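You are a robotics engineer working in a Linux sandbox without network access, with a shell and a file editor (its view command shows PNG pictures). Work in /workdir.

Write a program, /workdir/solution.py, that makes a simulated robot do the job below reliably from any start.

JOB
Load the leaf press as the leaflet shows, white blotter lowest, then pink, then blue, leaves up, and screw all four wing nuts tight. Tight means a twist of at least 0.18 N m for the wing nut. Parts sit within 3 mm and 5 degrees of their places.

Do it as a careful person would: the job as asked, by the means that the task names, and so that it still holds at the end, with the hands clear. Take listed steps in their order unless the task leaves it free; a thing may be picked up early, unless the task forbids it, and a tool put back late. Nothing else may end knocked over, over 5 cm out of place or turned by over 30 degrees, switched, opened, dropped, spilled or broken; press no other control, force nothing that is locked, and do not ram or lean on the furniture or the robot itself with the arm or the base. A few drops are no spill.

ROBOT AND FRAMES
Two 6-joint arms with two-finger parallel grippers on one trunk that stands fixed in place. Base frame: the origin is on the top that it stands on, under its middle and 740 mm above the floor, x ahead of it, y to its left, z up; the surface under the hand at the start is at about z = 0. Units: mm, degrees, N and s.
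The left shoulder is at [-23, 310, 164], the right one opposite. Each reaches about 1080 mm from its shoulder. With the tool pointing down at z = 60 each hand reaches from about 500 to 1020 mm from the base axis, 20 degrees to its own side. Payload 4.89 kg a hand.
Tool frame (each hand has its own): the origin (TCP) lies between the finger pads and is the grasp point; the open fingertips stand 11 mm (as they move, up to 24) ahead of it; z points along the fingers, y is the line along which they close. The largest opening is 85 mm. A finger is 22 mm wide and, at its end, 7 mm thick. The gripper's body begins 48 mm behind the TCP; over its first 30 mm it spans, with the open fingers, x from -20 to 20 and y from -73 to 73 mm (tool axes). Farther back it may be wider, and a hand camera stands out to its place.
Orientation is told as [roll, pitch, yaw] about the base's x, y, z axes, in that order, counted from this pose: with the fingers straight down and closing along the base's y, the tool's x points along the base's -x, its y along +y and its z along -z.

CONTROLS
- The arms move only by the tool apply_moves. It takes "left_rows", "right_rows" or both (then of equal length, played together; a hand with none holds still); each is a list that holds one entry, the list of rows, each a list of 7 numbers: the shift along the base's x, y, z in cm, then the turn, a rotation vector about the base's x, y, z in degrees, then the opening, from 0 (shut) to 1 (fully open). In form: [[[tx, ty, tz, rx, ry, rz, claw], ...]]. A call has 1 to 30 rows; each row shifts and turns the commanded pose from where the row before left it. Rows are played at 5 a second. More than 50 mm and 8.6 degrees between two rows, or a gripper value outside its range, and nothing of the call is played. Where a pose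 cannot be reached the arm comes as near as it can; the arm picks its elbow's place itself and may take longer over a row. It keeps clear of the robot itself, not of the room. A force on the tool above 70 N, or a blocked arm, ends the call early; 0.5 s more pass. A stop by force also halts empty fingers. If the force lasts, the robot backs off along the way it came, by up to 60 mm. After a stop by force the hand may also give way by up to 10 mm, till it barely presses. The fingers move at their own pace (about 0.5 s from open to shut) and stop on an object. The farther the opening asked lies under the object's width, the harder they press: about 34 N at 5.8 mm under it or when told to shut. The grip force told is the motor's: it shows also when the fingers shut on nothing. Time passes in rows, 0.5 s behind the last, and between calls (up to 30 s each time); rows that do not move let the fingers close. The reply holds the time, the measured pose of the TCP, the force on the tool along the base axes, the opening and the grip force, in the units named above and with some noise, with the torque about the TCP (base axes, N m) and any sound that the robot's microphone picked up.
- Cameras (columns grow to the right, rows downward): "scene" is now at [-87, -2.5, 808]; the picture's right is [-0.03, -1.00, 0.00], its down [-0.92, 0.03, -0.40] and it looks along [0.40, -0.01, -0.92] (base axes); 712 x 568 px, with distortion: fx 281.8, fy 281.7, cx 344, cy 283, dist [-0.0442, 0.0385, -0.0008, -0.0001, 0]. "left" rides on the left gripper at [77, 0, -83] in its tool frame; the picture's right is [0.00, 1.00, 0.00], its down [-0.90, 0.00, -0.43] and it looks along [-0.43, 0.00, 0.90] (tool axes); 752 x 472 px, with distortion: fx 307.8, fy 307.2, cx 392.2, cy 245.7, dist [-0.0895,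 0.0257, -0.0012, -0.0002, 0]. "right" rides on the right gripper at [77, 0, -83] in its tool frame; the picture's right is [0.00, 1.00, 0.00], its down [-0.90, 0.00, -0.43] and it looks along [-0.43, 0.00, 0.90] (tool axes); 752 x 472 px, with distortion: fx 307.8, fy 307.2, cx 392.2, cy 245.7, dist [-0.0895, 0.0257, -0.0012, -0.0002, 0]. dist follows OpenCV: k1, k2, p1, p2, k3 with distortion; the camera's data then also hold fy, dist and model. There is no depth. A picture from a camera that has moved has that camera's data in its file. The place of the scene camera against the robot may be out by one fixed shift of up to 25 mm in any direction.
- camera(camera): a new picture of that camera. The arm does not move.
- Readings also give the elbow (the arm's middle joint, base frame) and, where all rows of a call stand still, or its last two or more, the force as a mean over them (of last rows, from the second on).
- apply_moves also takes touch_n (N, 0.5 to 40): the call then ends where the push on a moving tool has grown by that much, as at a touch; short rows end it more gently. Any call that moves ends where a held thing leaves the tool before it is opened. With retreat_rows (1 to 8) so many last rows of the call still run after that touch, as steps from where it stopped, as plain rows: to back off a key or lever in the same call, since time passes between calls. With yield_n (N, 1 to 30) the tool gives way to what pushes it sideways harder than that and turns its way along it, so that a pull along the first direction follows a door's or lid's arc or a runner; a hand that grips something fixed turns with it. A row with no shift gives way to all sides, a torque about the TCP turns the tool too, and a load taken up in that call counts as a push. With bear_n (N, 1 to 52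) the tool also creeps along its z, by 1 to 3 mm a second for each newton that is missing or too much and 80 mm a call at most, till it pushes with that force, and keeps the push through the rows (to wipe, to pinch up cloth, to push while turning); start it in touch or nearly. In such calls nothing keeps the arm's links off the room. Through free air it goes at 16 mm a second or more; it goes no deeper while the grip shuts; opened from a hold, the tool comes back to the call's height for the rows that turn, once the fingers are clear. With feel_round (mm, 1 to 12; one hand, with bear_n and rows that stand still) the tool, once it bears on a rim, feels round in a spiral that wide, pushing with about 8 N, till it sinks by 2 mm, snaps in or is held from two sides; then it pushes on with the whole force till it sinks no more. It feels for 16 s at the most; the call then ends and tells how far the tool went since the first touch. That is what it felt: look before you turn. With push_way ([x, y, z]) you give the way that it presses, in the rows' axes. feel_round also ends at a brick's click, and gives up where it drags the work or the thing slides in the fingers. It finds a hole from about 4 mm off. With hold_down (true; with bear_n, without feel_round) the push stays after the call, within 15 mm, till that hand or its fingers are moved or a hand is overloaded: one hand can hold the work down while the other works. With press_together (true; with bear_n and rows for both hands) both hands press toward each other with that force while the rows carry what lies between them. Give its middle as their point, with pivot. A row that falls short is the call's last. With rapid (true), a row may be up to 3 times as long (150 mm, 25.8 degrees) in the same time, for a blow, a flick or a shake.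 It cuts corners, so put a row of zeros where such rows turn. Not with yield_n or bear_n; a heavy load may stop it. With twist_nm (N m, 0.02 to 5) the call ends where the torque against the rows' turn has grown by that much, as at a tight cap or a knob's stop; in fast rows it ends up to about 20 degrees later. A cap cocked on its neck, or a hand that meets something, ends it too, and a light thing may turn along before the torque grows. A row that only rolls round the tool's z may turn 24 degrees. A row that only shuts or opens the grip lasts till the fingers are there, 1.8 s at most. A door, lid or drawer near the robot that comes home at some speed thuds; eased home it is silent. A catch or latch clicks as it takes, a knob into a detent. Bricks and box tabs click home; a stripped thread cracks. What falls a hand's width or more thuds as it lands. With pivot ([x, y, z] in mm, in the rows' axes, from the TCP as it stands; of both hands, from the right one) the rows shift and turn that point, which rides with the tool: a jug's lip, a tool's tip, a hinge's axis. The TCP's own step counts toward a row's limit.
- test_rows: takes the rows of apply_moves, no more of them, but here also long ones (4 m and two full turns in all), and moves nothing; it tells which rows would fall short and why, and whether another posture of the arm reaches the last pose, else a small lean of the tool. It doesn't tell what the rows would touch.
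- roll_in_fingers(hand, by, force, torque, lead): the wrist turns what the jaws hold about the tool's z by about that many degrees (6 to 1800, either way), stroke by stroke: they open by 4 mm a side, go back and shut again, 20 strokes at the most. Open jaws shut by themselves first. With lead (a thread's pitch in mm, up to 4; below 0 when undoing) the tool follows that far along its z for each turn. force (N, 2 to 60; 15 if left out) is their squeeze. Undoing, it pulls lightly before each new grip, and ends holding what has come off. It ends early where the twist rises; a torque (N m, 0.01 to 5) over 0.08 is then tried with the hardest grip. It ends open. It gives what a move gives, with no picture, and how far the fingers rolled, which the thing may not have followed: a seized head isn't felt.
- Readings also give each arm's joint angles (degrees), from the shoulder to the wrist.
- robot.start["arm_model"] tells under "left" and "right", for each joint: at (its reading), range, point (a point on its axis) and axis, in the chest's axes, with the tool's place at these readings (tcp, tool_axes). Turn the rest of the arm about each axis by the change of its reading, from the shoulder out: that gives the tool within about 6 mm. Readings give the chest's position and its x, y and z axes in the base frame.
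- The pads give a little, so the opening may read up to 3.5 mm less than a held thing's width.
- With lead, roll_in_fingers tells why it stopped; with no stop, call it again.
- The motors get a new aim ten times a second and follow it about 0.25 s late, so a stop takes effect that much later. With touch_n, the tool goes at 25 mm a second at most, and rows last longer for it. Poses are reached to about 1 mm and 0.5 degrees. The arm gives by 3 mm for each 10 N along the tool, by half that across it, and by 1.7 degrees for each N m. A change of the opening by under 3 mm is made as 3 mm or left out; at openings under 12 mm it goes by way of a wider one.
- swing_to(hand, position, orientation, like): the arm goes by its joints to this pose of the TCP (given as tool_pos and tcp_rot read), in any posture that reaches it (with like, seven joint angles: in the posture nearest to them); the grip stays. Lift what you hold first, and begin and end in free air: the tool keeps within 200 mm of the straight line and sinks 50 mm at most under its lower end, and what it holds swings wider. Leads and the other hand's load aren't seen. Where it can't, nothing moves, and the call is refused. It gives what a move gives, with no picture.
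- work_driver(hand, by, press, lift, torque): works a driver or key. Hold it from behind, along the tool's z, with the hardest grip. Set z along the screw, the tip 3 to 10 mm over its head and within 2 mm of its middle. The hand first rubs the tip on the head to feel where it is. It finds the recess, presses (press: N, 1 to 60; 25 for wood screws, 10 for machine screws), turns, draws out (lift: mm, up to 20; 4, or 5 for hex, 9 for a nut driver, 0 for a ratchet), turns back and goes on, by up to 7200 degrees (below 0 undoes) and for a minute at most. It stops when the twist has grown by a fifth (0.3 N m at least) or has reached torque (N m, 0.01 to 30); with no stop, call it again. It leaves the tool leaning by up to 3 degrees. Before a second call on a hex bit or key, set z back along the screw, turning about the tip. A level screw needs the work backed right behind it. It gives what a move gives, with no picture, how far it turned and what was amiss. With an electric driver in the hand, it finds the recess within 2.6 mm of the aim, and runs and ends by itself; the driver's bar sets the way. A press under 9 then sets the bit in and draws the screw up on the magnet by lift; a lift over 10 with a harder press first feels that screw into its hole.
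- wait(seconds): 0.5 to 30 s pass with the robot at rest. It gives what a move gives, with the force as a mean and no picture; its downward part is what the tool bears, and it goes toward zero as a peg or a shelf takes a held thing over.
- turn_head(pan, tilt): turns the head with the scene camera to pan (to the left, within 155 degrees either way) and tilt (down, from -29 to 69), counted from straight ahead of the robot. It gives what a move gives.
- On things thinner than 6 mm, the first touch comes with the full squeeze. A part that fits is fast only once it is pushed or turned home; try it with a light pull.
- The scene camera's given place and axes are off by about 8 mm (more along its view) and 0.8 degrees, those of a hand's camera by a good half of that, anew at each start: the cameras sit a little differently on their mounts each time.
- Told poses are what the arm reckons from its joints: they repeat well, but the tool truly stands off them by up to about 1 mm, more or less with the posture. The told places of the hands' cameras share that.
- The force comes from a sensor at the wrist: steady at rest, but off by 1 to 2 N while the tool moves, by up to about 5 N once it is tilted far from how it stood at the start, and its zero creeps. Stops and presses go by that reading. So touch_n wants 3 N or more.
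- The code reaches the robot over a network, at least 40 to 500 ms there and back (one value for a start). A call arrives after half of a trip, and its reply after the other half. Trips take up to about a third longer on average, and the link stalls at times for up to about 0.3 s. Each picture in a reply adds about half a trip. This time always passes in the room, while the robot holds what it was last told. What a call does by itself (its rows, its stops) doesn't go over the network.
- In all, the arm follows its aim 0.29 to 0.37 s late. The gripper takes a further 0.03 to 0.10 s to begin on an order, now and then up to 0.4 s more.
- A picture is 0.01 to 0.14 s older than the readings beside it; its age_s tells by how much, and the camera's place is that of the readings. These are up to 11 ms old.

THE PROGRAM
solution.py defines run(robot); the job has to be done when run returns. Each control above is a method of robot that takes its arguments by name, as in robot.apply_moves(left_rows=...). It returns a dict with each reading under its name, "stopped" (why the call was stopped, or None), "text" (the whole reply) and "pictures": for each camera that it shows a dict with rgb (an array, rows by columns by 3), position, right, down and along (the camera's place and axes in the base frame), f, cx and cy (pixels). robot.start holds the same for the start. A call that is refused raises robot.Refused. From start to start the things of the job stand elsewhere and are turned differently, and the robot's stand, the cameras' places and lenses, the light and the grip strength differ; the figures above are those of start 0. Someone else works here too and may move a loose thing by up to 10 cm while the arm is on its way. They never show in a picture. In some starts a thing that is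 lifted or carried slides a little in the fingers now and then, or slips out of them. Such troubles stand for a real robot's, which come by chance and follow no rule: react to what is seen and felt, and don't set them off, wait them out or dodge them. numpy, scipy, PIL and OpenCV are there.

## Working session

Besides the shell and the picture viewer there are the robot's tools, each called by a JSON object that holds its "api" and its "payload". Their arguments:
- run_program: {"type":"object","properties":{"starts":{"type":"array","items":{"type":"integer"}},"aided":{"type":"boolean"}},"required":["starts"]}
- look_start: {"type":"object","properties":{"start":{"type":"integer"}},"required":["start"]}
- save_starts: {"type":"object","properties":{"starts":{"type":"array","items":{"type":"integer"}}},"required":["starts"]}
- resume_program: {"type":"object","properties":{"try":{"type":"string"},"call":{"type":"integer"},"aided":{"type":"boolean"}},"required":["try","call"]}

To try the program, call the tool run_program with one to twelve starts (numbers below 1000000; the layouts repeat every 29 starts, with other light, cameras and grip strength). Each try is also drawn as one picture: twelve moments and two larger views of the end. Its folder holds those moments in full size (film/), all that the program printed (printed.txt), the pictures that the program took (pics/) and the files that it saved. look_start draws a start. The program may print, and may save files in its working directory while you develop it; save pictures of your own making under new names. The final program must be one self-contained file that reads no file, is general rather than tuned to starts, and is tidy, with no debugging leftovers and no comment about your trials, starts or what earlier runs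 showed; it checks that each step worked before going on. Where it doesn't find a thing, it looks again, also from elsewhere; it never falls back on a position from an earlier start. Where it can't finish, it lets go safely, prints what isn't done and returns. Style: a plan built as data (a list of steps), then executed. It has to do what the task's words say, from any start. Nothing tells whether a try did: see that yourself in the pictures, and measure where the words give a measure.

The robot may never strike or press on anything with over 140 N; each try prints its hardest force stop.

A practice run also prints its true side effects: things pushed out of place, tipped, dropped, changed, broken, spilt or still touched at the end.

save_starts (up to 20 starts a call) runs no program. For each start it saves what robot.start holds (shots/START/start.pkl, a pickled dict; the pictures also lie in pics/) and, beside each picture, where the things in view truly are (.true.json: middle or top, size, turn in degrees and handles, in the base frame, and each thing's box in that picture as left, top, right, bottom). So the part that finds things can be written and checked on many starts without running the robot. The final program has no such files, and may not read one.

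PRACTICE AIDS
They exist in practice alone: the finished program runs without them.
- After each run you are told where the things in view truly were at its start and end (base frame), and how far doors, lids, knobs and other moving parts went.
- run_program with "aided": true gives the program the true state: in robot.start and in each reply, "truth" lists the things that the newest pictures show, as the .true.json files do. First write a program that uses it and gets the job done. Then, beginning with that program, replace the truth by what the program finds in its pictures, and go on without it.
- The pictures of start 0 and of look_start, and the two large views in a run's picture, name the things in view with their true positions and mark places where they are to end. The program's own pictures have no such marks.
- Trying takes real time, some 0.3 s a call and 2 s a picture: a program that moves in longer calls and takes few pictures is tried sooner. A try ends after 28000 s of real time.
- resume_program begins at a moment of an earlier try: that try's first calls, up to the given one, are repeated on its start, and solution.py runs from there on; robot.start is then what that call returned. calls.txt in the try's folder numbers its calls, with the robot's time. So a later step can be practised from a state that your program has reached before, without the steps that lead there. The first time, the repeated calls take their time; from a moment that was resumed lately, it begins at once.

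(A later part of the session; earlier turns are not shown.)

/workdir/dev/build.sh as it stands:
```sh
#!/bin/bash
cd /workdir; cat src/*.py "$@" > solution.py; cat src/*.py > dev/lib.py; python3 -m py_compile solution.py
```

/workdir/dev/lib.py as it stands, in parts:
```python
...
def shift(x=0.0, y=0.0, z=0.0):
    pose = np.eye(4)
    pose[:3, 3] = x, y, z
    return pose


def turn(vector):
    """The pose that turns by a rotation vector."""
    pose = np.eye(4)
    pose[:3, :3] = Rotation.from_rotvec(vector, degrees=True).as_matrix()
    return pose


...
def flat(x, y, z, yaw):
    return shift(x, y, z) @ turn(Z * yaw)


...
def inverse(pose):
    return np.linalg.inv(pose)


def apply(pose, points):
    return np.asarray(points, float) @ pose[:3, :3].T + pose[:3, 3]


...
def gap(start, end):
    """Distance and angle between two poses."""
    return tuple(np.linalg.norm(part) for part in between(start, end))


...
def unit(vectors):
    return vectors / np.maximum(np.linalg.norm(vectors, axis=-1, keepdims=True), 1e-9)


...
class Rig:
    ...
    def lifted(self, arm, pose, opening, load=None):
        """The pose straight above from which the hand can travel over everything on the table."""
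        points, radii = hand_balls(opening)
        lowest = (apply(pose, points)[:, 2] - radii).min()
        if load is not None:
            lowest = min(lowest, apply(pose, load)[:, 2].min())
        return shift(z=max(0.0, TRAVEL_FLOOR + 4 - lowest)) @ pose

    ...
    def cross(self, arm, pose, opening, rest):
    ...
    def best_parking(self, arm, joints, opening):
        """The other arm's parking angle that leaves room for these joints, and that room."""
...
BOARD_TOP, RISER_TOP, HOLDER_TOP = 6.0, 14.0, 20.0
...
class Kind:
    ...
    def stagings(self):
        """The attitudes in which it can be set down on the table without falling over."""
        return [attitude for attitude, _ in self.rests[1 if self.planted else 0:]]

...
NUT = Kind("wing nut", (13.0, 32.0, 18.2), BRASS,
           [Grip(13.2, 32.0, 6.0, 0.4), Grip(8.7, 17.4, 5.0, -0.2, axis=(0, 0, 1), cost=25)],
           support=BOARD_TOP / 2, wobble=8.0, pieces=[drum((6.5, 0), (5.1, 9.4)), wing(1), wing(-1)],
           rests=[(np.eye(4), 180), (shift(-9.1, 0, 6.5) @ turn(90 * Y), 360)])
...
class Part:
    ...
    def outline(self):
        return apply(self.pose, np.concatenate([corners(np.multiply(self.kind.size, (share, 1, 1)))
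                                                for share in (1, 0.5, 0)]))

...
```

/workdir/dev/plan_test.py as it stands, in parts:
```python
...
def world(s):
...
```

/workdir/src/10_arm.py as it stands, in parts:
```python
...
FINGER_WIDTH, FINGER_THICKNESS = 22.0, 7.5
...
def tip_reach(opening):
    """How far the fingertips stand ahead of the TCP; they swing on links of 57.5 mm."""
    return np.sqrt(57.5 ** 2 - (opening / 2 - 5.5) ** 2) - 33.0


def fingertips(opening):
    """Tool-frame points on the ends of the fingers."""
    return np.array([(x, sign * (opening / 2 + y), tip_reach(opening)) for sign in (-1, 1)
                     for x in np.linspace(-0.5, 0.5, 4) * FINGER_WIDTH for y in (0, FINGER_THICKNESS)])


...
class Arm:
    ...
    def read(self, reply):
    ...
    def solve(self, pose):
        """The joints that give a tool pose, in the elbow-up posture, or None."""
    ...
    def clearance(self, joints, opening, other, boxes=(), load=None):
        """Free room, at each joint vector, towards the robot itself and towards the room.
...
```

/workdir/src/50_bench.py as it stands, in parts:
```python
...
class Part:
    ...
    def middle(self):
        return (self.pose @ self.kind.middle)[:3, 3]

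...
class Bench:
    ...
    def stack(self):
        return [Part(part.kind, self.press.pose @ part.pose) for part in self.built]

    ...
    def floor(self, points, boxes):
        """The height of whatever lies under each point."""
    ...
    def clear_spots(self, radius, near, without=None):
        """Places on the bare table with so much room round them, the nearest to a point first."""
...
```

```bash
cd /workdir && cat src/50_bench.py src/55_planner.py src/60_looking.py; cat dev/plan_test.py dev/viz.py dev/e6.py
```

```text
# ---------------------------------------------------------------- what is known of the table

@dataclass(eq=False)
class Part:
    kind: Kind
    pose: np.ndarray        # in the base frame; in the tool's while a hand holds it
    width: float = 0.0      # between the fingers that hold it

    def outline(self):
        return apply(self.pose, np.concatenate([corners(np.multiply(self.kind.size, (share, 1, 1)))
                                                for share in (1, 0.5, 0)]))

    def middle(self):
        return (self.pose @ self.kind.middle)[:3, 3]

    def box(self, margin=0.0):
        return self.pose @ self.kind.middle, np.add(self.kind.size, 2 * margin)

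    def stand(self):
        """A box round the riser, pin or holder on which the part was laid out, if there is one."""
        x, y, z = self.pose[:3, 3]
        if self.kind is STOP and tilt_of(self.pose) < 45 and z > BOARD_TOP / 2:
            return [(shift(x, y, HOLDER_TOP / 2), (60, 60, HOLDER_TOP))]
        if self.kind.support == RISER_TOP and z > RISER_TOP - 4:
            return [(flat(x, y, RISER_TOP / 2 - 1, yaw_of(self.pose)), (*np.subtract(self.kind.size[:2], 4), RISER_TOP))]
        return []


class Bench:
    """The parts that were found, those that are built in, and a map of the table under them."""
    CELL = 3.0

    def __init__(self):
        self.press = None
        self.loose = []
        self.built = []         # their poses are in the press's frame
        self.stands = []
        self.cells = plane_grid((250, 0), (330, 870), self.CELL, BOARD_TOP / 2)
        self.sums = np.full((3, *self.cells.shape[:2]), 1e-6)      # felt, bare table, weight
        self.boards = np.zeros(self.cells.shape[:2])

    def stack(self):
        return [Part(part.kind, self.press.pose @ part.pose) for part in self.built]

    def boxes(self, without=None):
        """Everything that a hand has to keep clear of."""
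        return ([part.box(1.0) for part in self.loose if part is not without]
                + [part.box() for part in [self.press, *self.stack()]] + self.stands
                + [(self.press.pose @ shift(x, y, STUD_TOP / 2), (6, 6, STUD_TOP)) for x, y in STUDS])

    def chart(self, picture):
        """Add what a picture shows of the felt boards and of the bare table; near views count most."""
        weight = picture.shows(self.cells) * (300 / np.linalg.norm(self.cells - picture.pose[:3, 3], axis=-1)) ** 6
        tints = picture.tint(picture.colours(picture.project(self.cells)))
        self.sums += weight * np.stack([FELT.likeness(tints), TABLE.likeness(tints), np.ones_like(weight)])
        felt = ndimage.binary_opening(self.sums[0] > np.maximum(self.sums[1], 0.25 * self.sums[2]), np.ones((2, 2)))
        self.boards = BOARD_TOP * ndimage.binary_dilation(ndimage.binary_closing(felt, iterations=2))

    def floor(self, points, boxes):
        """The height of whatever lies under each point."""
        cell = np.rint((points[:, :2] - self.cells[0, 0, :2]) / self.CELL).astype(int)
        column, row = np.clip(cell, 0, np.array(self.boards.shape[::-1]) - 1).T
        heights = self.boards[row, column]
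        for middle, size in boxes:
            level = np.column_stack([points[:, :2], np.full(len(points), middle[2, 3])])
            under = np.all(np.abs((level - middle[:3, 3]) @ middle[:3, :3]) < np.add(size, 1.0) / 2, axis=1)
            heights[under] = np.maximum(heights[under], middle[2, 3] + np.abs(middle[2, :3]) @ size / 2)
        return heights

    def clear_spots(self, radius, near, without=None):
        """Places on the bare table with so much room round them, the nearest to a point first."""
        boxes = self.boxes(without)
        sideways = [middle[1, 3] for middle, _ in boxes]
        x, y = self.cells[..., 0], self.cells[..., 1]
        bare = ndimage.median_filter(self.sums[1] / self.sums[2], 3) > 0.35
        bare &= (x > 60) & (x < LEAFLET_FOOT - 30) & (y > min(sideways) - 40) & (y < max(sideways) + 40)
        bare &= box_distance(self.cells, [(shift(z=BOARD_TOP / 2 - m[2, 3]) @ m, size) for m, size in boxes]) > 5
        room = ndimage.distance_transform_edt(bare & (self.boards == 0)) * self.CELL
        places, rooms = self.cells[room > radius] * (1, 1, 0), room[room > radius]
        spots = []
        for place in places[np.argsort(np.linalg.norm(places - near, axis=1) - 4 * np.minimum(rooms - radius, 20))][::5]:
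            if all(np.linalg.norm(place - other) > 70 for other in spots):
                spots.append(place)
        return spots

# ------------------------------------------------------------------------ choosing the grasps

LEANS = (0, 10, -10, 18, -18, 25, -25, 32, -32, 40, -40, 50, -50, 58, -58)
SPARE_OPENING, RELEASE_OPENING = 11.0, 8.0


@dataclass
class Hold:
    """One hand's way of taking a part from where it lies."""
    arm: Arm
    grip: Grip
    spin: float
    lean: float
    tool: np.ndarray = None     # the tool's pose in the part's frame
    grounded: bool = False      # the fingertips have to go right down to the floor
    cost: float = 0.0


@dataclass
class Move:
    """Taking a part to a seat in the press or, on its way there, to a clear spot."""
    hold: Hold
    target: np.ndarray          # the part's pose; a seat's is in the press's frame
    seated: bool


class Planner:
    def __init__(self, rig, bench):
        self.rig, self.bench = rig, bench
        self.refused = []       # tool poses that an arm turned out not to manage

    def room_cost(self, arm, poses, opening, boxes):
        """How awkward it is to lower a hand to each of these poses; None if it cannot be done."""
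        poses = [raised for pose in poses
                 for raised in (pose, shift(z=25) @ pose, shift(z=25) @ self.rig.lifted(arm, pose, opening))]
        joints = []
        for pose in poses:
            joints.append(arm.solve(pose))
            if joints[-1] is None:
                return None
        joints = np.array(joints)
        if any(other is arm and max(np.divide(gap(pose, poses[0]), (12, 6))) < 1 for other, pose in self.refused):
            return None
        own, free, radii = arm.clearance(joints, opening, None, boxes)
        spare = (free - 0.15 * (radii - 3.8)).min(0)
        if own.min() < 0 or spare.min() < -0.1:
            return None
        own = min(own.min(), self.rig.best_parking(arm, joints, opening)[1])
        if own < 0:
            return None
        return (1.5 * max(0, 25 - own) + 2 * max(0, 6 - spare[radii > 7].min()) + max(0, 35 - joints[:, 2].min())
                + max(0, np.abs(joints[:, 5]).max() - 150))

    def shaped(self, part, hold, boxes):
        """The hold worked out for where the part lies, or None if it is no good there."""
        grip, point = hold.grip, apply(part.pose, hold.grip.height * Z)
        if part.kind.round or hold.spin == 0:
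            closing = (part.pose @ turn(Z * hold.spin))[:3, :3] @ grip.axis
        else:
            closing = -part.pose[:3, :3] @ grip.axis
        if abs(closing[2]) > 0.4:
            return None
        down = unit(closing[2] * closing - Z)
        pose = np.eye(4)
        pose[:3, :3] = np.stack([np.cross(closing, down), closing, down], 1) @ turn(Y * hold.lean)[:3, :3]
        sine, cosine = abs(np.sin(np.radians(hold.lean))), np.cos(np.radians(hold.lean))
        tips = np.concatenate([fingertips(grip.width + more) for more in (0, SPARE_OPENING / 2, SPARE_OPENING)])
        dip = grip.dip
        for _ in range(3):
            inset = np.clip(0.55 * dip / max(sine, 1e-3), 3.5, FINGER_WIDTH / 2) if sine else FINGER_WIDTH / 2
            depth = (dip - inset * sine) / cosine
            on_pad = np.sign(pose[2, 0]) * (inset - FINGER_WIDTH / 2) * X + (tip_reach(grip.width) - depth) * Z
            pose[:3, 3] = point - pose[:3, :3] @ on_pad
            points = apply(pose, tips)
            too_low = (self.bench.floor(points, boxes) + 0.5 - points[:, 2]).max()
            if too_low < 0.05:
                break
            dip -= too_low
        if too_low > 0.3 or depth < grip.least + (1.0 if sine else 0):
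            return None
        cost = self.room_cost(hold.arm, [pose], grip.width + SPARE_OPENING, boxes)
        if cost is None:
            return None
        cost += (grip.cost + 8 * (grip.dip - dip) + abs(hold.lean) * (0.5 + part.kind.size[0] / 80)
                 + 60 * abs(closing[2]) + 12 * (hold.arm.parking is not None))
        return replace(hold, tool=inverse(part.pose) @ pose, cost=cost,
                       grounded=dip < grip.dip and depth < grip.least + 1.5)

    def holds(self, part, boxes):
        """Every way of taking a part, the best first."""
        spins = range(0, 360, 30) if part.kind.round else (0, 180)
        found = [self.shaped(part, Hold(*choice), boxes)
                 for choice in itertools.product(self.rig.arms, part.kind.grips, spins, LEANS)]
        return sorted(filter(None, found), key=lambda hold: hold.cost)

    def release(self, width, pose, boxes):
        """How far over its place a part has to be let go, so that the fingertips stay clear."""
        points = apply(pose, np.concatenate([fingertips(width), fingertips(width + RELEASE_OPENING)]))
        return max(0.0, (self.bench.floor(points, boxes) + 0.3 - points[:, 2]).max())

    def placing_cost(self, kind, hold, target, seated, boxes):
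        pose = target @ hold.tool
        if pose[2, 2] > -0.45:
            return None
        drop = self.release(hold.grip.width, pose, boxes)
        if drop > (kind.drop if seated else 3.5):
            return None
        poses = [shift(z=drop) @ pose]
        if seated and kind is NUT:
            if hold.lean or hold.grip is not NUT.grips[0]:
                return None
            poses = [poses[0] @ turn(Z * roll) for roll in range(0, 181, 45)]
        cost = self.room_cost(hold.arm, poses, hold.grip.width + RELEASE_OPENING, boxes)
        return None if cost is None else cost + 3 * drop

    def best_move(self, kind, holds, targets, seated, boxes):
        best, least = None, np.inf
        frame = self.bench.press.pose if seated else np.eye(4)
        for hold in holds:
            if hold.cost > least - 5:
                break
            for target in targets:
                cost = self.placing_cost(kind, hold, frame @ target, seated, boxes)
                if cost is not None and hold.cost + cost < least:
                    best, least = Move(hold, target, seated), hold.cost + cost
                if least < hold.cost + 5:
                    break
        return best

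    def next_move(self, part, seats, boxes=None, stops=2):
        """The move to one of the seats or else, with so many stops allowed, the first move of a way there."""
        kind = part.kind
        boxes = boxes or self.bench.boxes(part)
        holds = self.holds(part, boxes)
        move = self.best_move(kind, holds, seats, True, boxes)
        if move or not stops or not holds:
            return move
        near = (part.middle() + self.bench.press.middle()) / 2
        spots = self.bench.clear_spots(np.hypot(*kind.size[:2]) / 2 + 22, near, part)[:6]
        for further in range(stops):
            for attitude, spot in itertools.product(kind.stagings(), spots):
                targets = [flat(*spot, yaw) @ attitude for yaw in range(0, 360, 30)]
                for _ in range(3):
                    move = self.best_move(kind, holds, targets, False, boxes)
                    if not move:
                        break
                    if self.next_move(Part(kind, move.target), seats, boxes, further):
                        return move
                    targets = [target for target in targets if gap(target, move.target)[1] > 45]
        return None

# ----------------------------------------------------------------------------------- looking

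CAMERA_PLACE = np.array([77.0, 0.0, -83.0])
SIGHT_LINE = unit(np.array([-0.33, 0.0, 0.94]))     # passes the picture's middle on the side away from the fingers


def viewpoints(rig, arm, target, distance, leans=(20, 5, 35, -12), opening=FULL_OPENING):
    """Tool poses, the handiest first, from which a hand's camera has a free view of a point."""
    other = rig.other(arm).capsules(rig.other(arm).joints)
    screens = [np.concatenate([a, b]) for a, b in zip(other, map(np.array, zip(*MAST)))]
    found = []
    for (rank, lean), yaw in itertools.product(enumerate(leans), range(0, 360, 20)):
        pose = pointing(yaw, lean)
        pose[:3, 3] = target - pose[:3, :3] @ (CAMERA_PLACE + distance * SIGHT_LINE)
        pose = rig.lifted(arm, pose, opening)
        joints = arm.solve(pose)
        if joints is None or arm.clearance(joints, opening, other)[0][0] < 8:
            continue
        ray = np.linspace(target, apply(pose, CAMERA_PLACE), 12)
        if (segment_distance(ray, *screens[:2]) - screens[2]).min() > -5:
            found.append((60 * rank + np.abs(joints - arm.joints) @ (1, 1, 1, 1, 1, 0.5), pose))
    return [pose for _, pose in sorted(found, key=lambda entry: entry[0])]


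def varied(poses, count):
    """So many of the poses, beginning with the first, that are turned as differently as can be."""
    chosen = poses[:1]
    while len(chosen) < min(count, len(poses)):
        chosen.append(max(poses, key=lambda pose: min(gap(pose, earlier)[1] for earlier in chosen)))
    return chosen


def snap(rig, arm):
    return Picture(rig.robot.camera(camera=arm.name)["pictures"][arm.name], arm)
import sys; sys.path.insert(0,'/workdir/dev')
from viz import *
KINDS=[BASE,WHITE_BLOTTER,PINK_BLOTTER,BLUE_BLOTTER,CARD,PLATE,BATTEN,WASHER,STOP,NUT]
LAY=pickle.load(open('/workdir/dev/layouts.pkl','rb'))
class FR: pass
def seats_of(kind,x,y,z,yaw):
    return [flat(x,y,z,yaw+a) for a in (range(0,360,30) if kind.round or kind is NUT else (0,180))]
STEPS=[(STOP,*h,2,0) for h in STOP_HOLES]; z=14
for k in (WHITE_BLOTTER,CARD,PINK_BLOTTER,CARD,BLUE_BLOTTER,CARD,PLATE): STEPS.append((k,0,0,z,0)); z+=k.size[2]
STEPS+=[(BATTEN,x,0,z,90) for x in(50,-50)]+[(WASHER,*s,z+12,0) for s in STUDS]+[(NUT,*s,z+14,0) for s in STUDS]
def world(s):
    P,A,truth,st=survey_pics(s); r=FR(); r.start=st; rig=Rig(r); b=Bench()
    for a in A.values(): a.grey=np.median([p.grey for p in P if p.arm is a][:3],0)
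    for p in P: p.grey=p.table_colour(); b.chart(p)
    for k,pose,i in LAY[s]:
        kind=KINDS[k]; pose=pose.copy()
        if kind in (NUT,BATTEN):
            m=(pose@kind.middle)[:3,3]; fl=b.floor(m[None],[])[0]
            if kind is NUT:
                up=tilt_of(pose)<45; yaw=yaw_of(pose) if up else np.degrees(np.arctan2(pose[1,2],pose[0,2]))
                pose=flat(m[0],m[1],fl,yaw)@kind.rests[0 if up else 1][0]
            else: pose=flat(m[0],m[1],fl,yaw_of(pose))
        else: pose=flat(*pose[:2,3],kind.support,yaw_of(pose))
        if kind is BASE: b.press=Part(kind,pose)
        else: b.loose.append(Part(kind,pose)); b.stands+=b.loose[-1].stand()
    return rig,b
def work(s):
    cv2.setNumThreads(1)
    rig,b=world(s); pl=Planner(rig,b); out=[]; t0=time.time()
    for a in rig.arms: a.parking=100
    for kind,*at in STEPS:
        part=next(p for p in b.loose if p.kind is kind); o=kind.name.split()[-1][:2]+':'
        for _ in range(4):
            t=time.time(); m=pl.next_move(part,seats_of(kind,*at))
            if not m: o+='FAIL(%d,%d)'%tuple(part.middle()[:2]); break
            for a in rig.arms: a.parking=None if a is m.hold.arm else 100
            o+=m.hold.arm.name[0].upper()+(str(m.hold.lean) if m.hold.lean else '')+('x' if m.hold.grip is not kind.grips[0] else '')+('g' if m.hold.grounded else '')+('[%.0fs]'%(time.time()-t) if time.time()-t>6 else '')
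            if m.seated: b.built.append(Part(kind,m.target)); break
            part.pose=m.target; o+='>'
        b.loose.remove(part); out.append(o)
    return f'{s} {time.time()-t0:.0f}s '+' '.join(o if len(o)>4 else o[-1] for o in out)
if __name__=='__main__':
    import multiprocessing as mp
    with mp.Pool(2) as pool:
        for r in pool.imap(work,map(int,sys.argv[1:])): print(r,flush=True)
import sys,pickle,time,json; sys.path.insert(0,'/workdir/dev')
from lib import *
np.set_printoptions(suppress=True,precision=2,linewidth=170)
def tile(pic,kind,f,out=300,pad=10,text=''):
    uv=pic.project(apply(f.pose,kind.points())); c=(uv.min(0)+uv.max(0))/2; h=(uv.max(0)-uv.min(0)).max()/2+pad; s=out/2/h
    M=np.float32([[s,0,out/2-s*c[0]],[0,s,out/2-s*c[1]]]); im=cv2.warpAffine(np.uint8(255*(pic.rgb[...,::-1]/255)**.7),M,(out,out),flags=cv2.INTER_CUBIC)
    P,_,_=expected_edges(pic,kind,f.pose)
    for q in pic.project(apply(f.pose,P)): cv2.circle(im,tuple(np.int32((q-c)*s*4+out*2)),4,(0,0,255),-1,shift=2)
    for sg in f.sightings:
        if sg.picture is pic:
            for q in sg.pixels: cv2.circle(im,tuple(np.int32((q-c)*s*4+out*2)),3,(0,255,0),-1,shift=2)
    cv2.putText(im,f'{text} q{f.quality:.2f} s{f.shown:.2f} c{f.colour:.2f}',(2,12),0,.42,(0,255,255),1)
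    return im
def sheet_of(tiles,n=6,name='view/a.png'):
    tiles=list(tiles); tiles+=[tiles[0]*0]*(-len(tiles)%n)
    cv2.imwrite('/workdir/'+name,np.vstack([np.hstack(tiles[i:i+n]) for i in range(0,len(tiles),n)]))
def desc(kind,P): return f'{(P@kind.middle)[:3,3].round(1)} yaw {yaw_of(P):.1f} tilt {tilt_of(P):.1f}'
def survey_pics(s):
    f,truth=pickle.load(open('/workdir/dev/truth.pkl','rb'))[s]
    D=pickle.load(open('/workdir/'+f,'rb')); st=pickle.load(open(f'/workdir/shots/{s}/start.pkl','rb'))
    A={n:Arm(n,st) for n in('left','right')}; P=[]
    for tag,h,rd,p,_ in D:
        if h=='scene': continue
        p=dict(p); p['rgb']=cv2.imdecode(p['rgb'],1); A[h].read(rd); P.append(Picture(p,A[h]))
    return P,A,truth,st
import pickle,time
def run(robot):
    g=Rig(robot); D=[]; L,Rr=g.arms
    def shot(a,tag):
        Lr={k:v for k,v in g.reply.items() if k not in('text','truth','pictures')}
        r=robot.camera(camera=a.name); p=r['pictures'][a.name]
        p=dict(p); p['rgb']=cv2.imencode('.png',p['rgb'])[1]
        D.append((tag,a.name,Lr,p,r.get('truth')))
    try:
      for a in (Rr,L):
        s=1 if a is L else -1
        if a is Rr:
            g.park(L)
        for x,y in [(130,110),(350,40),(340,320),(330,620),(170,640)]:
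            V=viewpoints(g,a,np.array([x,y*s,10.]),320)
            if not V: print('none',x,y*s); continue
            try: g.travel(a,V[0],85,rest=2)
            except Trouble as e: print(x,y*s,e); continue
            shot(a,(x,y*s))
        g.park(a)
    except Trouble as e: print(e)
    robot.turn_head(pan=0,tilt=66); r=robot.camera(camera='scene'); p=dict(r['pictures']['scene']); p['rgb']=cv2.imencode('.png',p['rgb'])[1]
    D.append(('scene','scene',None,p,r.get('truth')))
    pickle.dump(D,open('shots.pkl','wb'))
```

View /workdir/start0/pics/000_scene.png

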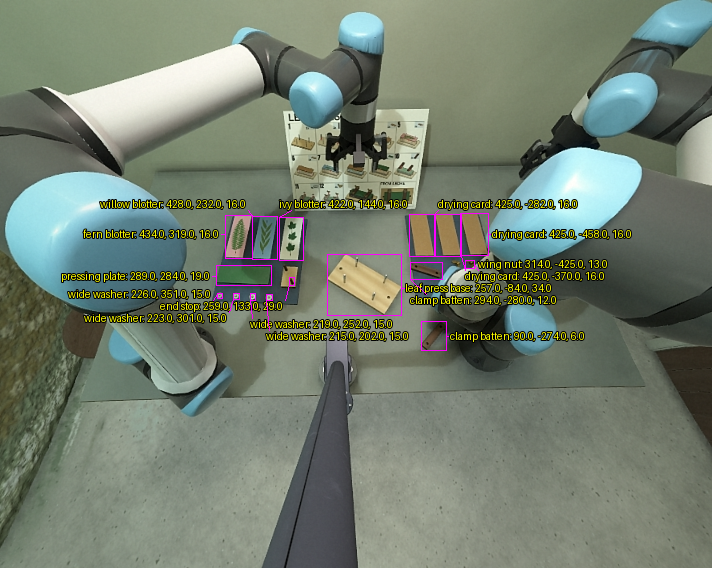

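```bash
cd /workdir && export OMP_NUM_THREADS=1 OPENBLAS_NUM_THREADS=1 && cat > /tmp/map.py <<'E'
import sys; sys.path.insert(0,'/workdir/dev')
from plan_test import *
ims=[]
for s in map(int,sys.argv[1:]):
    rig,b=world(s)
    im=np.dstack([b.sums[0]/b.sums[2],b.sums[1]/b.sums[2],b.boards/12]); im=np.uint8(255*np.clip(im,0,1))
    im=cv2.resize(im,None,fx=2,fy=2,interpolation=cv2.INTER_NEAREST)
    for p in b.loose+[b.press]:
        q=(p.outline()[:,:2]-b.cells[0,0,:2])/b.CELL*2+1
        cv2.polylines(im,[cv2.convexHull(np.int32(q))],True,(255,255,255),1)
    ims.append(np.ascontiguousarray(im.transpose(1,0,2)[::-1,::-1]))
cv2.imwrite('view/a.png',np.vstack(ims))
E
python3 /tmp/map.py 1 27 4
```

```text
(no output)
```

View /workdir/view/a.png

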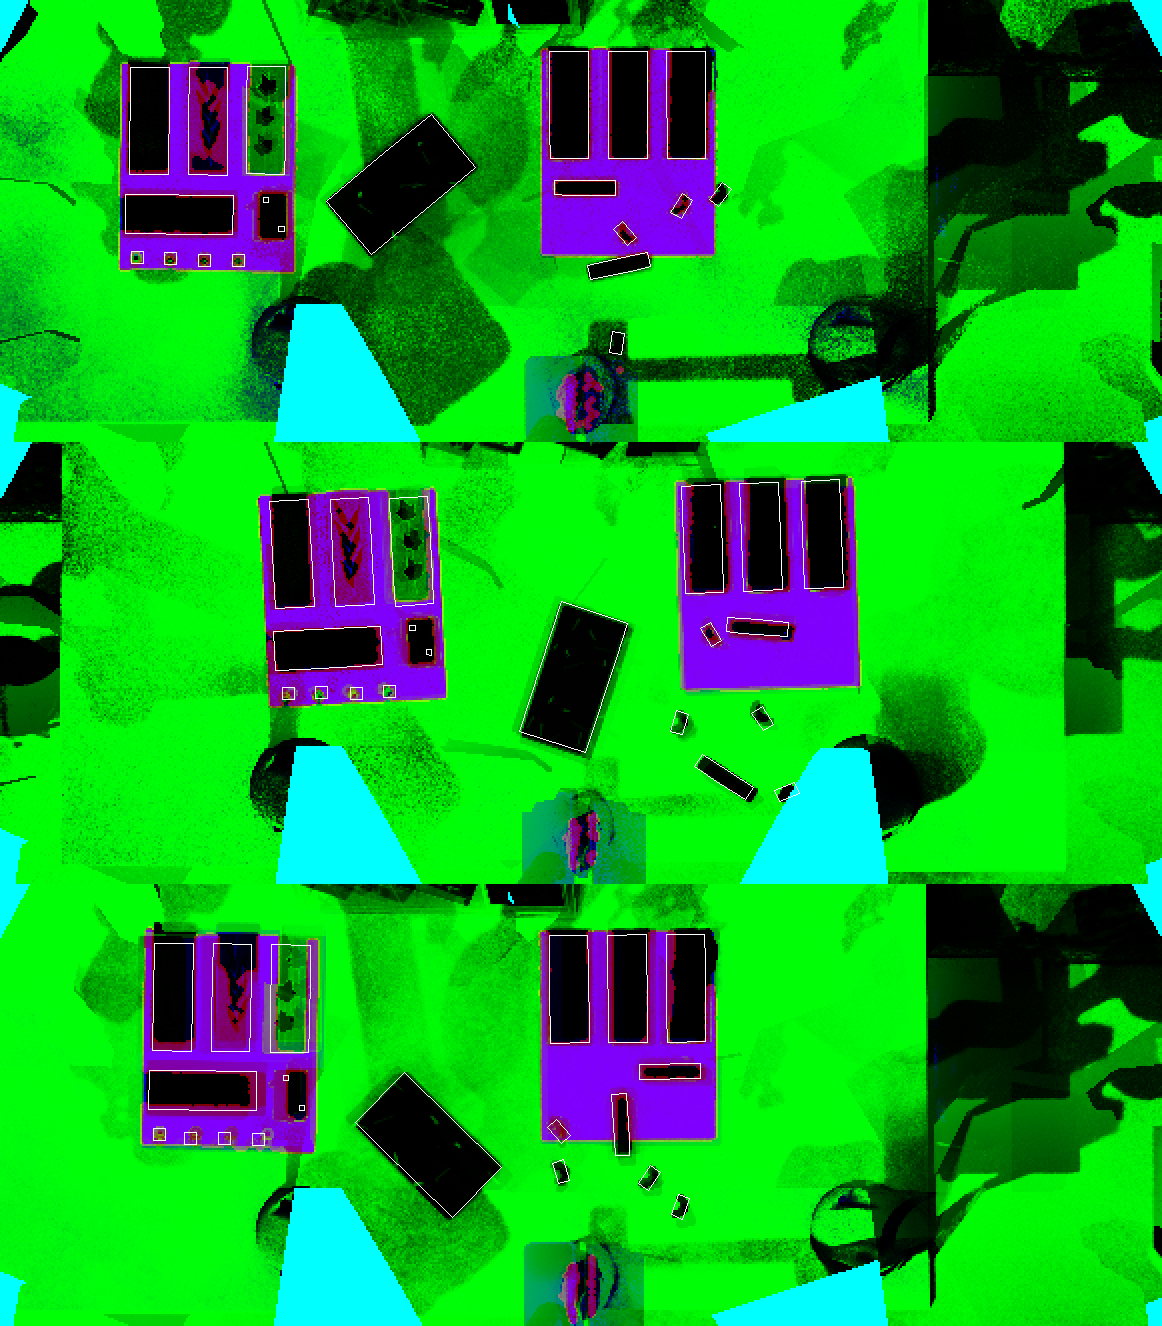

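```bash
cd /workdir && export OMP_NUM_THREADS=1 OPENBLAS_NUM_THREADS=1 && python3 - <<'E'
import re
p='src/50_bench.py'; s=open(p).read()
old=s[s.index("        felt = ndimage.binary_opening"):s.index("    def floor(self")]
new='''        felt = ndimage.binary_opening(self.sums[0] > np.maximum(self.sums[1], 0.25 * self.sums[2]), np.ones((2, 2)))
        felt &= np.linalg.norm(self.cells, axis=-1) > 75
        patches, count = ndimage.label(ndimage.binary_dilation(felt, iterations=3))
        boards = np.zeros(felt.shape, np.uint8)
        for patch in range(1, count + 1):
            cells = np.argwhere(felt & (patches == patch))[:, ::-1]
            if len(cells) > 400:
                cv2.fillConvexPoly(boards, cv2.convexHull(np.int32(cells)), 1)
        self.boards = BOARD_TOP * boards

'''
s=s.replace(old,new)
old=s[s.index("        for middle, size in boxes:\n            level"):s.index("        return heights")]
new='''        for middle, size in boxes:
            if np.abs(middle[:2, 3] - points[0, :2]).max() < max(size) + 100:
                level = np.column_stack([points[:, :2], np.full(len(points), middle[2, 3])])
                under = np.all(np.abs((level - middle[:3, 3]) @ middle[:3, :3]) < np.add(size, 1.0) / 2, axis=1)
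                heights[under] = np.maximum(heights[under], middle[2, 3] + np.abs(middle[2, :3]) @ size / 2)
'''
s=s.replace(old,new)
open(p,'w').write(s)
E
cat > src/55_planner.py <<'E'

# ------------------------------------------------------------------------ choosing the grasps

LEANS = (0, 10, -10, 18, -18, 25, -25, 32, -32, 40, -40, 50, -50, 58, -58)
SPARE_OPENING, RELEASE_OPENING = 11.0, 8.0


@dataclass
class Hold:
    """One hand's way of taking a part from where it lies."""
    arm: Arm
    grip: Grip
    spin: float
    lean: float
    tool: np.ndarray = None     # the tool's pose in the part's frame
    grounded: bool = False      # the fingertips have to go right down to the floor
    cost: float = 0.0
    room: float = None          # what the arm's lack of room adds to the cost, once that is known


@dataclass
class Move:
    """Taking a part to a seat in the press or, on its way there, to a clear spot."""
    hold: Hold
    target: np.ndarray          # the part's pose; a seat's is in the press's frame
    seated: bool


class Planner:
    def __init__(self, rig, bench):
        self.rig, self.bench = rig, bench
        self.refused = []       # tool poses that an arm turned out not to manage

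    def room_cost(self, arm, poses, opening, boxes):
        """How awkward it is to lower a hand to each of these poses; infinite if it cannot be done."""
        if any(other is arm and max(np.divide(gap(pose, poses[0]), (12, 6))) < 1 for other, pose in self.refused):
            return np.inf
        joints = []
        for pose in poses:
            for raised in (pose, shift(z=25) @ pose, shift(z=25) @ self.rig.lifted(arm, pose, opening)):
                joints.append(arm.solve(raised))
                if joints[-1] is None:
                    return np.inf
        joints = np.array(joints)
        own, free, radii = arm.clearance(joints, opening, None, boxes)
        spare = (free - 0.15 * (radii - 3.8)).min(0)
        if own.min() < 0 or spare.min() < -0.1:
            return np.inf
        own = min(own.min(), self.rig.best_parking(arm, joints, opening)[1])
        if own < 0:
            return np.inf
        return (1.5 * max(0, 25 - own) + 2 * max(0, 6 - spare[radii > 7].min()) + max(0, 35 - joints[:, 2].min())
                + max(0, np.abs(joints[:, 5]).max() - 150))

    def shaped(self, part, hold, boxes):
        """The hold worked out for where the part lies, or None if the fingers cannot get at it so."""
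        grip, point = hold.grip, apply(part.pose, hold.grip.height * Z)
        if part.kind.round or hold.spin == 0:
            closing = (part.pose @ turn(Z * hold.spin))[:3, :3] @ grip.axis
        else:
            closing = -part.pose[:3, :3] @ grip.axis
        if abs(closing[2]) > 0.4:
            return None
        down = unit(closing[2] * closing - Z)
        pose = np.eye(4)
        pose[:3, :3] = np.stack([np.cross(closing, down), closing, down], 1) @ turn(Y * hold.lean)[:3, :3]
        sine, cosine = abs(np.sin(np.radians(hold.lean))), np.cos(np.radians(hold.lean))
        tips = np.concatenate([fingertips(grip.width + more) for more in (0, SPARE_OPENING / 2, SPARE_OPENING)])
        dip = grip.dip
        for _ in range(3):
            inset = np.clip(0.55 * dip / max(sine, 1e-3), 3.5, FINGER_WIDTH / 2) if sine else FINGER_WIDTH / 2
            depth = (dip - inset * sine) / cosine
            on_pad = np.sign(pose[2, 0]) * (inset - FINGER_WIDTH / 2) * X + (tip_reach(grip.width) - depth) * Z
            pose[:3, 3] = point - pose[:3, :3] @ on_pad
            points = apply(pose, tips)
            too_low = (self.bench.floor(points, boxes) + 0.5 - points[:, 2]).max()
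            if too_low < 0.05:
                break
            dip -= too_low
        if too_low > 0.3 or depth < grip.least + (1.0 if sine else 0):
            return None
        cost = (grip.cost + 8 * (grip.dip - dip) + abs(hold.lean) * (0.5 + part.kind.size[0] / 80)
                + 60 * abs(closing[2]) + 12 * (hold.arm.parking is not None))
        return replace(hold, tool=inverse(part.pose) @ pose, cost=cost, room=None,
                       grounded=dip < grip.dip and depth < grip.least + 1.5)

    def holds(self, part, boxes, leans=LEANS):
        """Every way in which fingers can take a part, the best first."""
        spins = range(0, 360, 30) if part.kind.round else (0, 180)
        found = [self.shaped(part, Hold(*choice), boxes)
                 for choice in itertools.product(self.rig.arms, part.kind.grips, spins, leans)]
        return sorted(filter(None, found), key=lambda hold: hold.cost)

    def taking_cost(self, part, hold, boxes):
        if hold.room is None:
            hold.room = self.room_cost(hold.arm, [part.pose @ hold.tool], hold.grip.width + SPARE_OPENING, boxes)
        return hold.cost + hold.room

    def release(self, width, pose, boxes):
        """How far over its place a part has to be let go, so that the fingertips stay clear."""
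        points = apply(pose, np.concatenate([fingertips(width), fingertips(width + RELEASE_OPENING)]))
        return max(0.0, (self.bench.floor(points, boxes) + 0.3 - points[:, 2]).max())

    def placing_cost(self, kind, hold, target, seated, boxes):
        pose = target @ hold.tool
        screwed = seated and kind is NUT
        if pose[2, 2] > (-0.98 if screwed else -0.45) or screwed and hold.grip is not NUT.grips[0]:
            return np.inf
        drop = self.release(hold.grip.width, pose, boxes)
        if drop > (kind.drop if seated else 3.5):
            return np.inf
        poses = [shift(z=drop) @ pose @ turn(Z * roll) for roll in (range(0, 181, 45) if screwed else [0])]
        return 3 * drop + self.room_cost(hold.arm, poses, hold.grip.width + RELEASE_OPENING, boxes)

    def best_move(self, part, holds, targets, seated, boxes):
        best, least = None, np.inf
        frame = self.bench.press.pose if seated else np.eye(4)
        for hold in holds:
            if hold.cost > least - 5:
                break
            if (frame @ targets[0] @ hold.tool)[2, 2] > -0.45 or self.taking_cost(part, hold, boxes) >= least:
                continue
            for target in targets:
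                cost = hold.cost + hold.room + self.placing_cost(part.kind, hold, frame @ target, seated, boxes)
                if cost < least:
                    best, least = Move(hold, target, seated), cost
                if least < hold.cost + hold.room + 5:
                    break
        return best

    def next_move(self, part, seats, boxes=None, stops=2):
        """The move to one of the seats or else, with so many stops allowed, the first move of a way there."""
        kind = part.kind
        boxes = boxes or self.bench.boxes(part)
        move = self.best_move(part, self.holds(part, boxes, LEANS[:1] if kind is NUT else LEANS), seats, True, boxes)
        if move or not stops:
            return move
        holds = self.holds(part, boxes)
        near = (part.middle() + self.bench.press.middle()) / 2
        spots = self.bench.clear_spots(np.hypot(*kind.size[:2]) / 2 + 22, near, part)[:6]
        for further in range(stops):
            for attitude, spot in itertools.product(kind.stagings()[:None if further else 1], spots):
                targets = [flat(*spot, yaw) @ attitude for yaw in range(0, 360, 30)]
                for _ in range(3):
                    move = self.best_move(part, holds, targets, False, boxes)
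                    if not move:
                        break
                    if self.next_move(Part(kind, move.target), seats, boxes, further):
                        return move
                    targets = [target for target in targets if gap(target, move.target)[1] > 45]
        return None
E
dev/build.sh && time python3 dev/plan_test.py $(seq 0 28)
```

```text
0 10s L L L L L L L R R R L L wa:L-10 R R nu:L-40>L nu:L-40>L nu:R-32>L nu:R25>L
1 15s st:L10 st:L-18 L L L L L L L L ba:Lg wa:L25 wa:L25 L wa:L10 nu:L50>L nu:L50x>L-32>L nu:L-32>L nu:Lxg>L-32>L
2 11s L L L L L L L R R ba:R-10 ba:Lg L wa:L10 R R nu:R50>R nu:R-32>R nu:R-40>R nu:R-32>R
3 10s L st:L-10 L L L L L L L L L wa:L25 wa:L18 L wa:L10 nu:L-32>L nu:L-32>L nu:R50>R nu:R-32>R
4 13s R st:R-10 bl:L>Rg R L R L R L L L wa:L-25 wa:L25 wa:L18 wa:L10 nu:L50>R nu:R-32>R nu:R50>R nu:R50>R
5 19s L L L L L L L R R ba:L10 ba:FAIL(189,-485) L wa:L10 R R nu:R58>R nu:R58>R nu:R18>R-32>R nu:L-32>L
6 12s L st:L-10 L L L L L L L L ba:L32 wa:L25 wa:L18 wa:L10 L nu:L-32>L nu:L-32>L nu:L-32>L nu:L-25>L-32>L
7 14s st:L10 st:L-10 L L L L L L L L ba:Lg wa:L25 wa:L-25 wa:L10 L nu:Lxg>L-32>L nu:L-10>L-32>L nu:L-40>L nu:L-32>L
8 13s L st:L-10 L L L L L L L L L wa:L-25 wa:L25 wa:L18 wa:L10 nu:L50>L nu:L>L-32>L nu:L18>L-32>L nu:L58>L
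9 23s L L L L L L L R R L ba:L-18 R R wa:R-10 R nu:R50>R nu:R58x>L-32>L nu:R-40x>L-32>L nu:L-32x>L-32>L
10 25s L L L L L L L L R R ba:Lg wa:L-25 R wa:R-18 wa:R-18 nu:L10[11s]>R58>R nu:L-32>R nu:L-32>R nu:R-32>R
11 16s L L L L L L L R R R ba:R10 R R R R nu:L-32>L nu:L-32>L nu:R-32>R nu:L-10>L-32>L
12 23s L L L L L L L L R R R R wa:R-18 wa:L-32 wa:L40 nu:L>L-32>L nu:L-32>L nu:L>L-32>L nu:L-32>L
13 19s st:L10 st:L-10 L L L L L L L L L wa:L25 wa:L18 wa:L10 L nu:L-32>L nu:L-10>L-32>L nu:L-32>L nu:L-25x>R-32>R
14 15s L st:L10 L L L L L L L ba:L40 ba:L10 wa:L25 wa:L18 L wa:L10 nu:L50>L nu:L-32>L nu:L-10>L-32>L nu:L-32>L
15 23s L L L R R R R R R R R R R R R nu:R-40>L nu:R58>L nu:R[8s]>R-40>R L
16 17s L L L L L L L L R L L R R wa:R-10 wa:R-10 nu:L-32>L nu:L>L-32>L nu:Lxg>L-32>L nu:L-32>L
17 24s L L L R R R R R R R ba:Rg R R R R nu:R40x>R50>L nu:R32x>R50>L nu:R-40x>R50>L nu:R-40>L
18 17s st:R-10 st:R-10 L L L L L L L ba:Lg R wa:L-25 L wa:L18 wa:L10 nu:R-32>R nu:R>R-32>R nu:R25>R-32>R nu:R-32>R
19 18s st:L10 st:L-10 L L L L L L L L ba:L18 wa:L25 wa:L18 wa:L10 L nu:L-32>R nu:R-40>R nu:R-40>R nu:Rxg>R-32>R
20 15s st:L10 st:L-18 L L L L L L L L L wa:L-25 wa:L25 wa:L18 L nu:L18>L-32>L nu:L-32>L nu:L25x>L-32>L nu:L-32>L
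21 15s st:R-10 st:R-10 L L L L L L L ba:R10 R wa:L-25 wa:L25 wa:L18 L nu:L50>R nu:R-32>R-32>R nu:R-32>R nu:R50>R
22 15s st:L10 st:L-10 L L L L L L L R ba:R25 wa:L18 wa:L25 wa:L10 L nu:L18x>R-32>R nu:R-32>R nu:R-40>R nu:R-32>R
23 24s L L L L L L L R R ba:L-18 L wa:L10 wa:L-10 R R nu:R-25>R-32>R nu:L-10>L-40>L nu:R50>R L
24 19s st:L10 st:L-18 L L L L L L L ba:L10 L wa:L18 wa:L25 L wa:L10 nu:R-32>R nu:R-32>R nu:L-32>L nu:L-32>L
25 22s L st:L-10 L L L L L L L L L wa:L25 wa:L18 L wa:L10 nu:L18x>R-32>R nu:R25x>R-32>R nu:R-18x>R50>R nu:L-32>L
26 13s st:L10 st:L-10 L L L L L L L L ba:Lg wa:L25 wa:L18 L wa:L10 nu:L58>L nu:L50>L nu:L50>L nu:L-32>L
27 24s L L L L L L L L R R L R R wa:R-25 wa:R-10 nu:R>R-32>R nu:R-32>R nu:L-32>L nu:L-40x>L-32>L
28 24s L L L L L L L L R R ba:Lg R R wa:R-18 wa:R-10 nu:Rx>R-32>R nu:L-32>L nu:Lxg>R-32>R nu:Lxg>L-32>L
real	4m40.059s
user	8m4.287s
sys	0m6.223s
```

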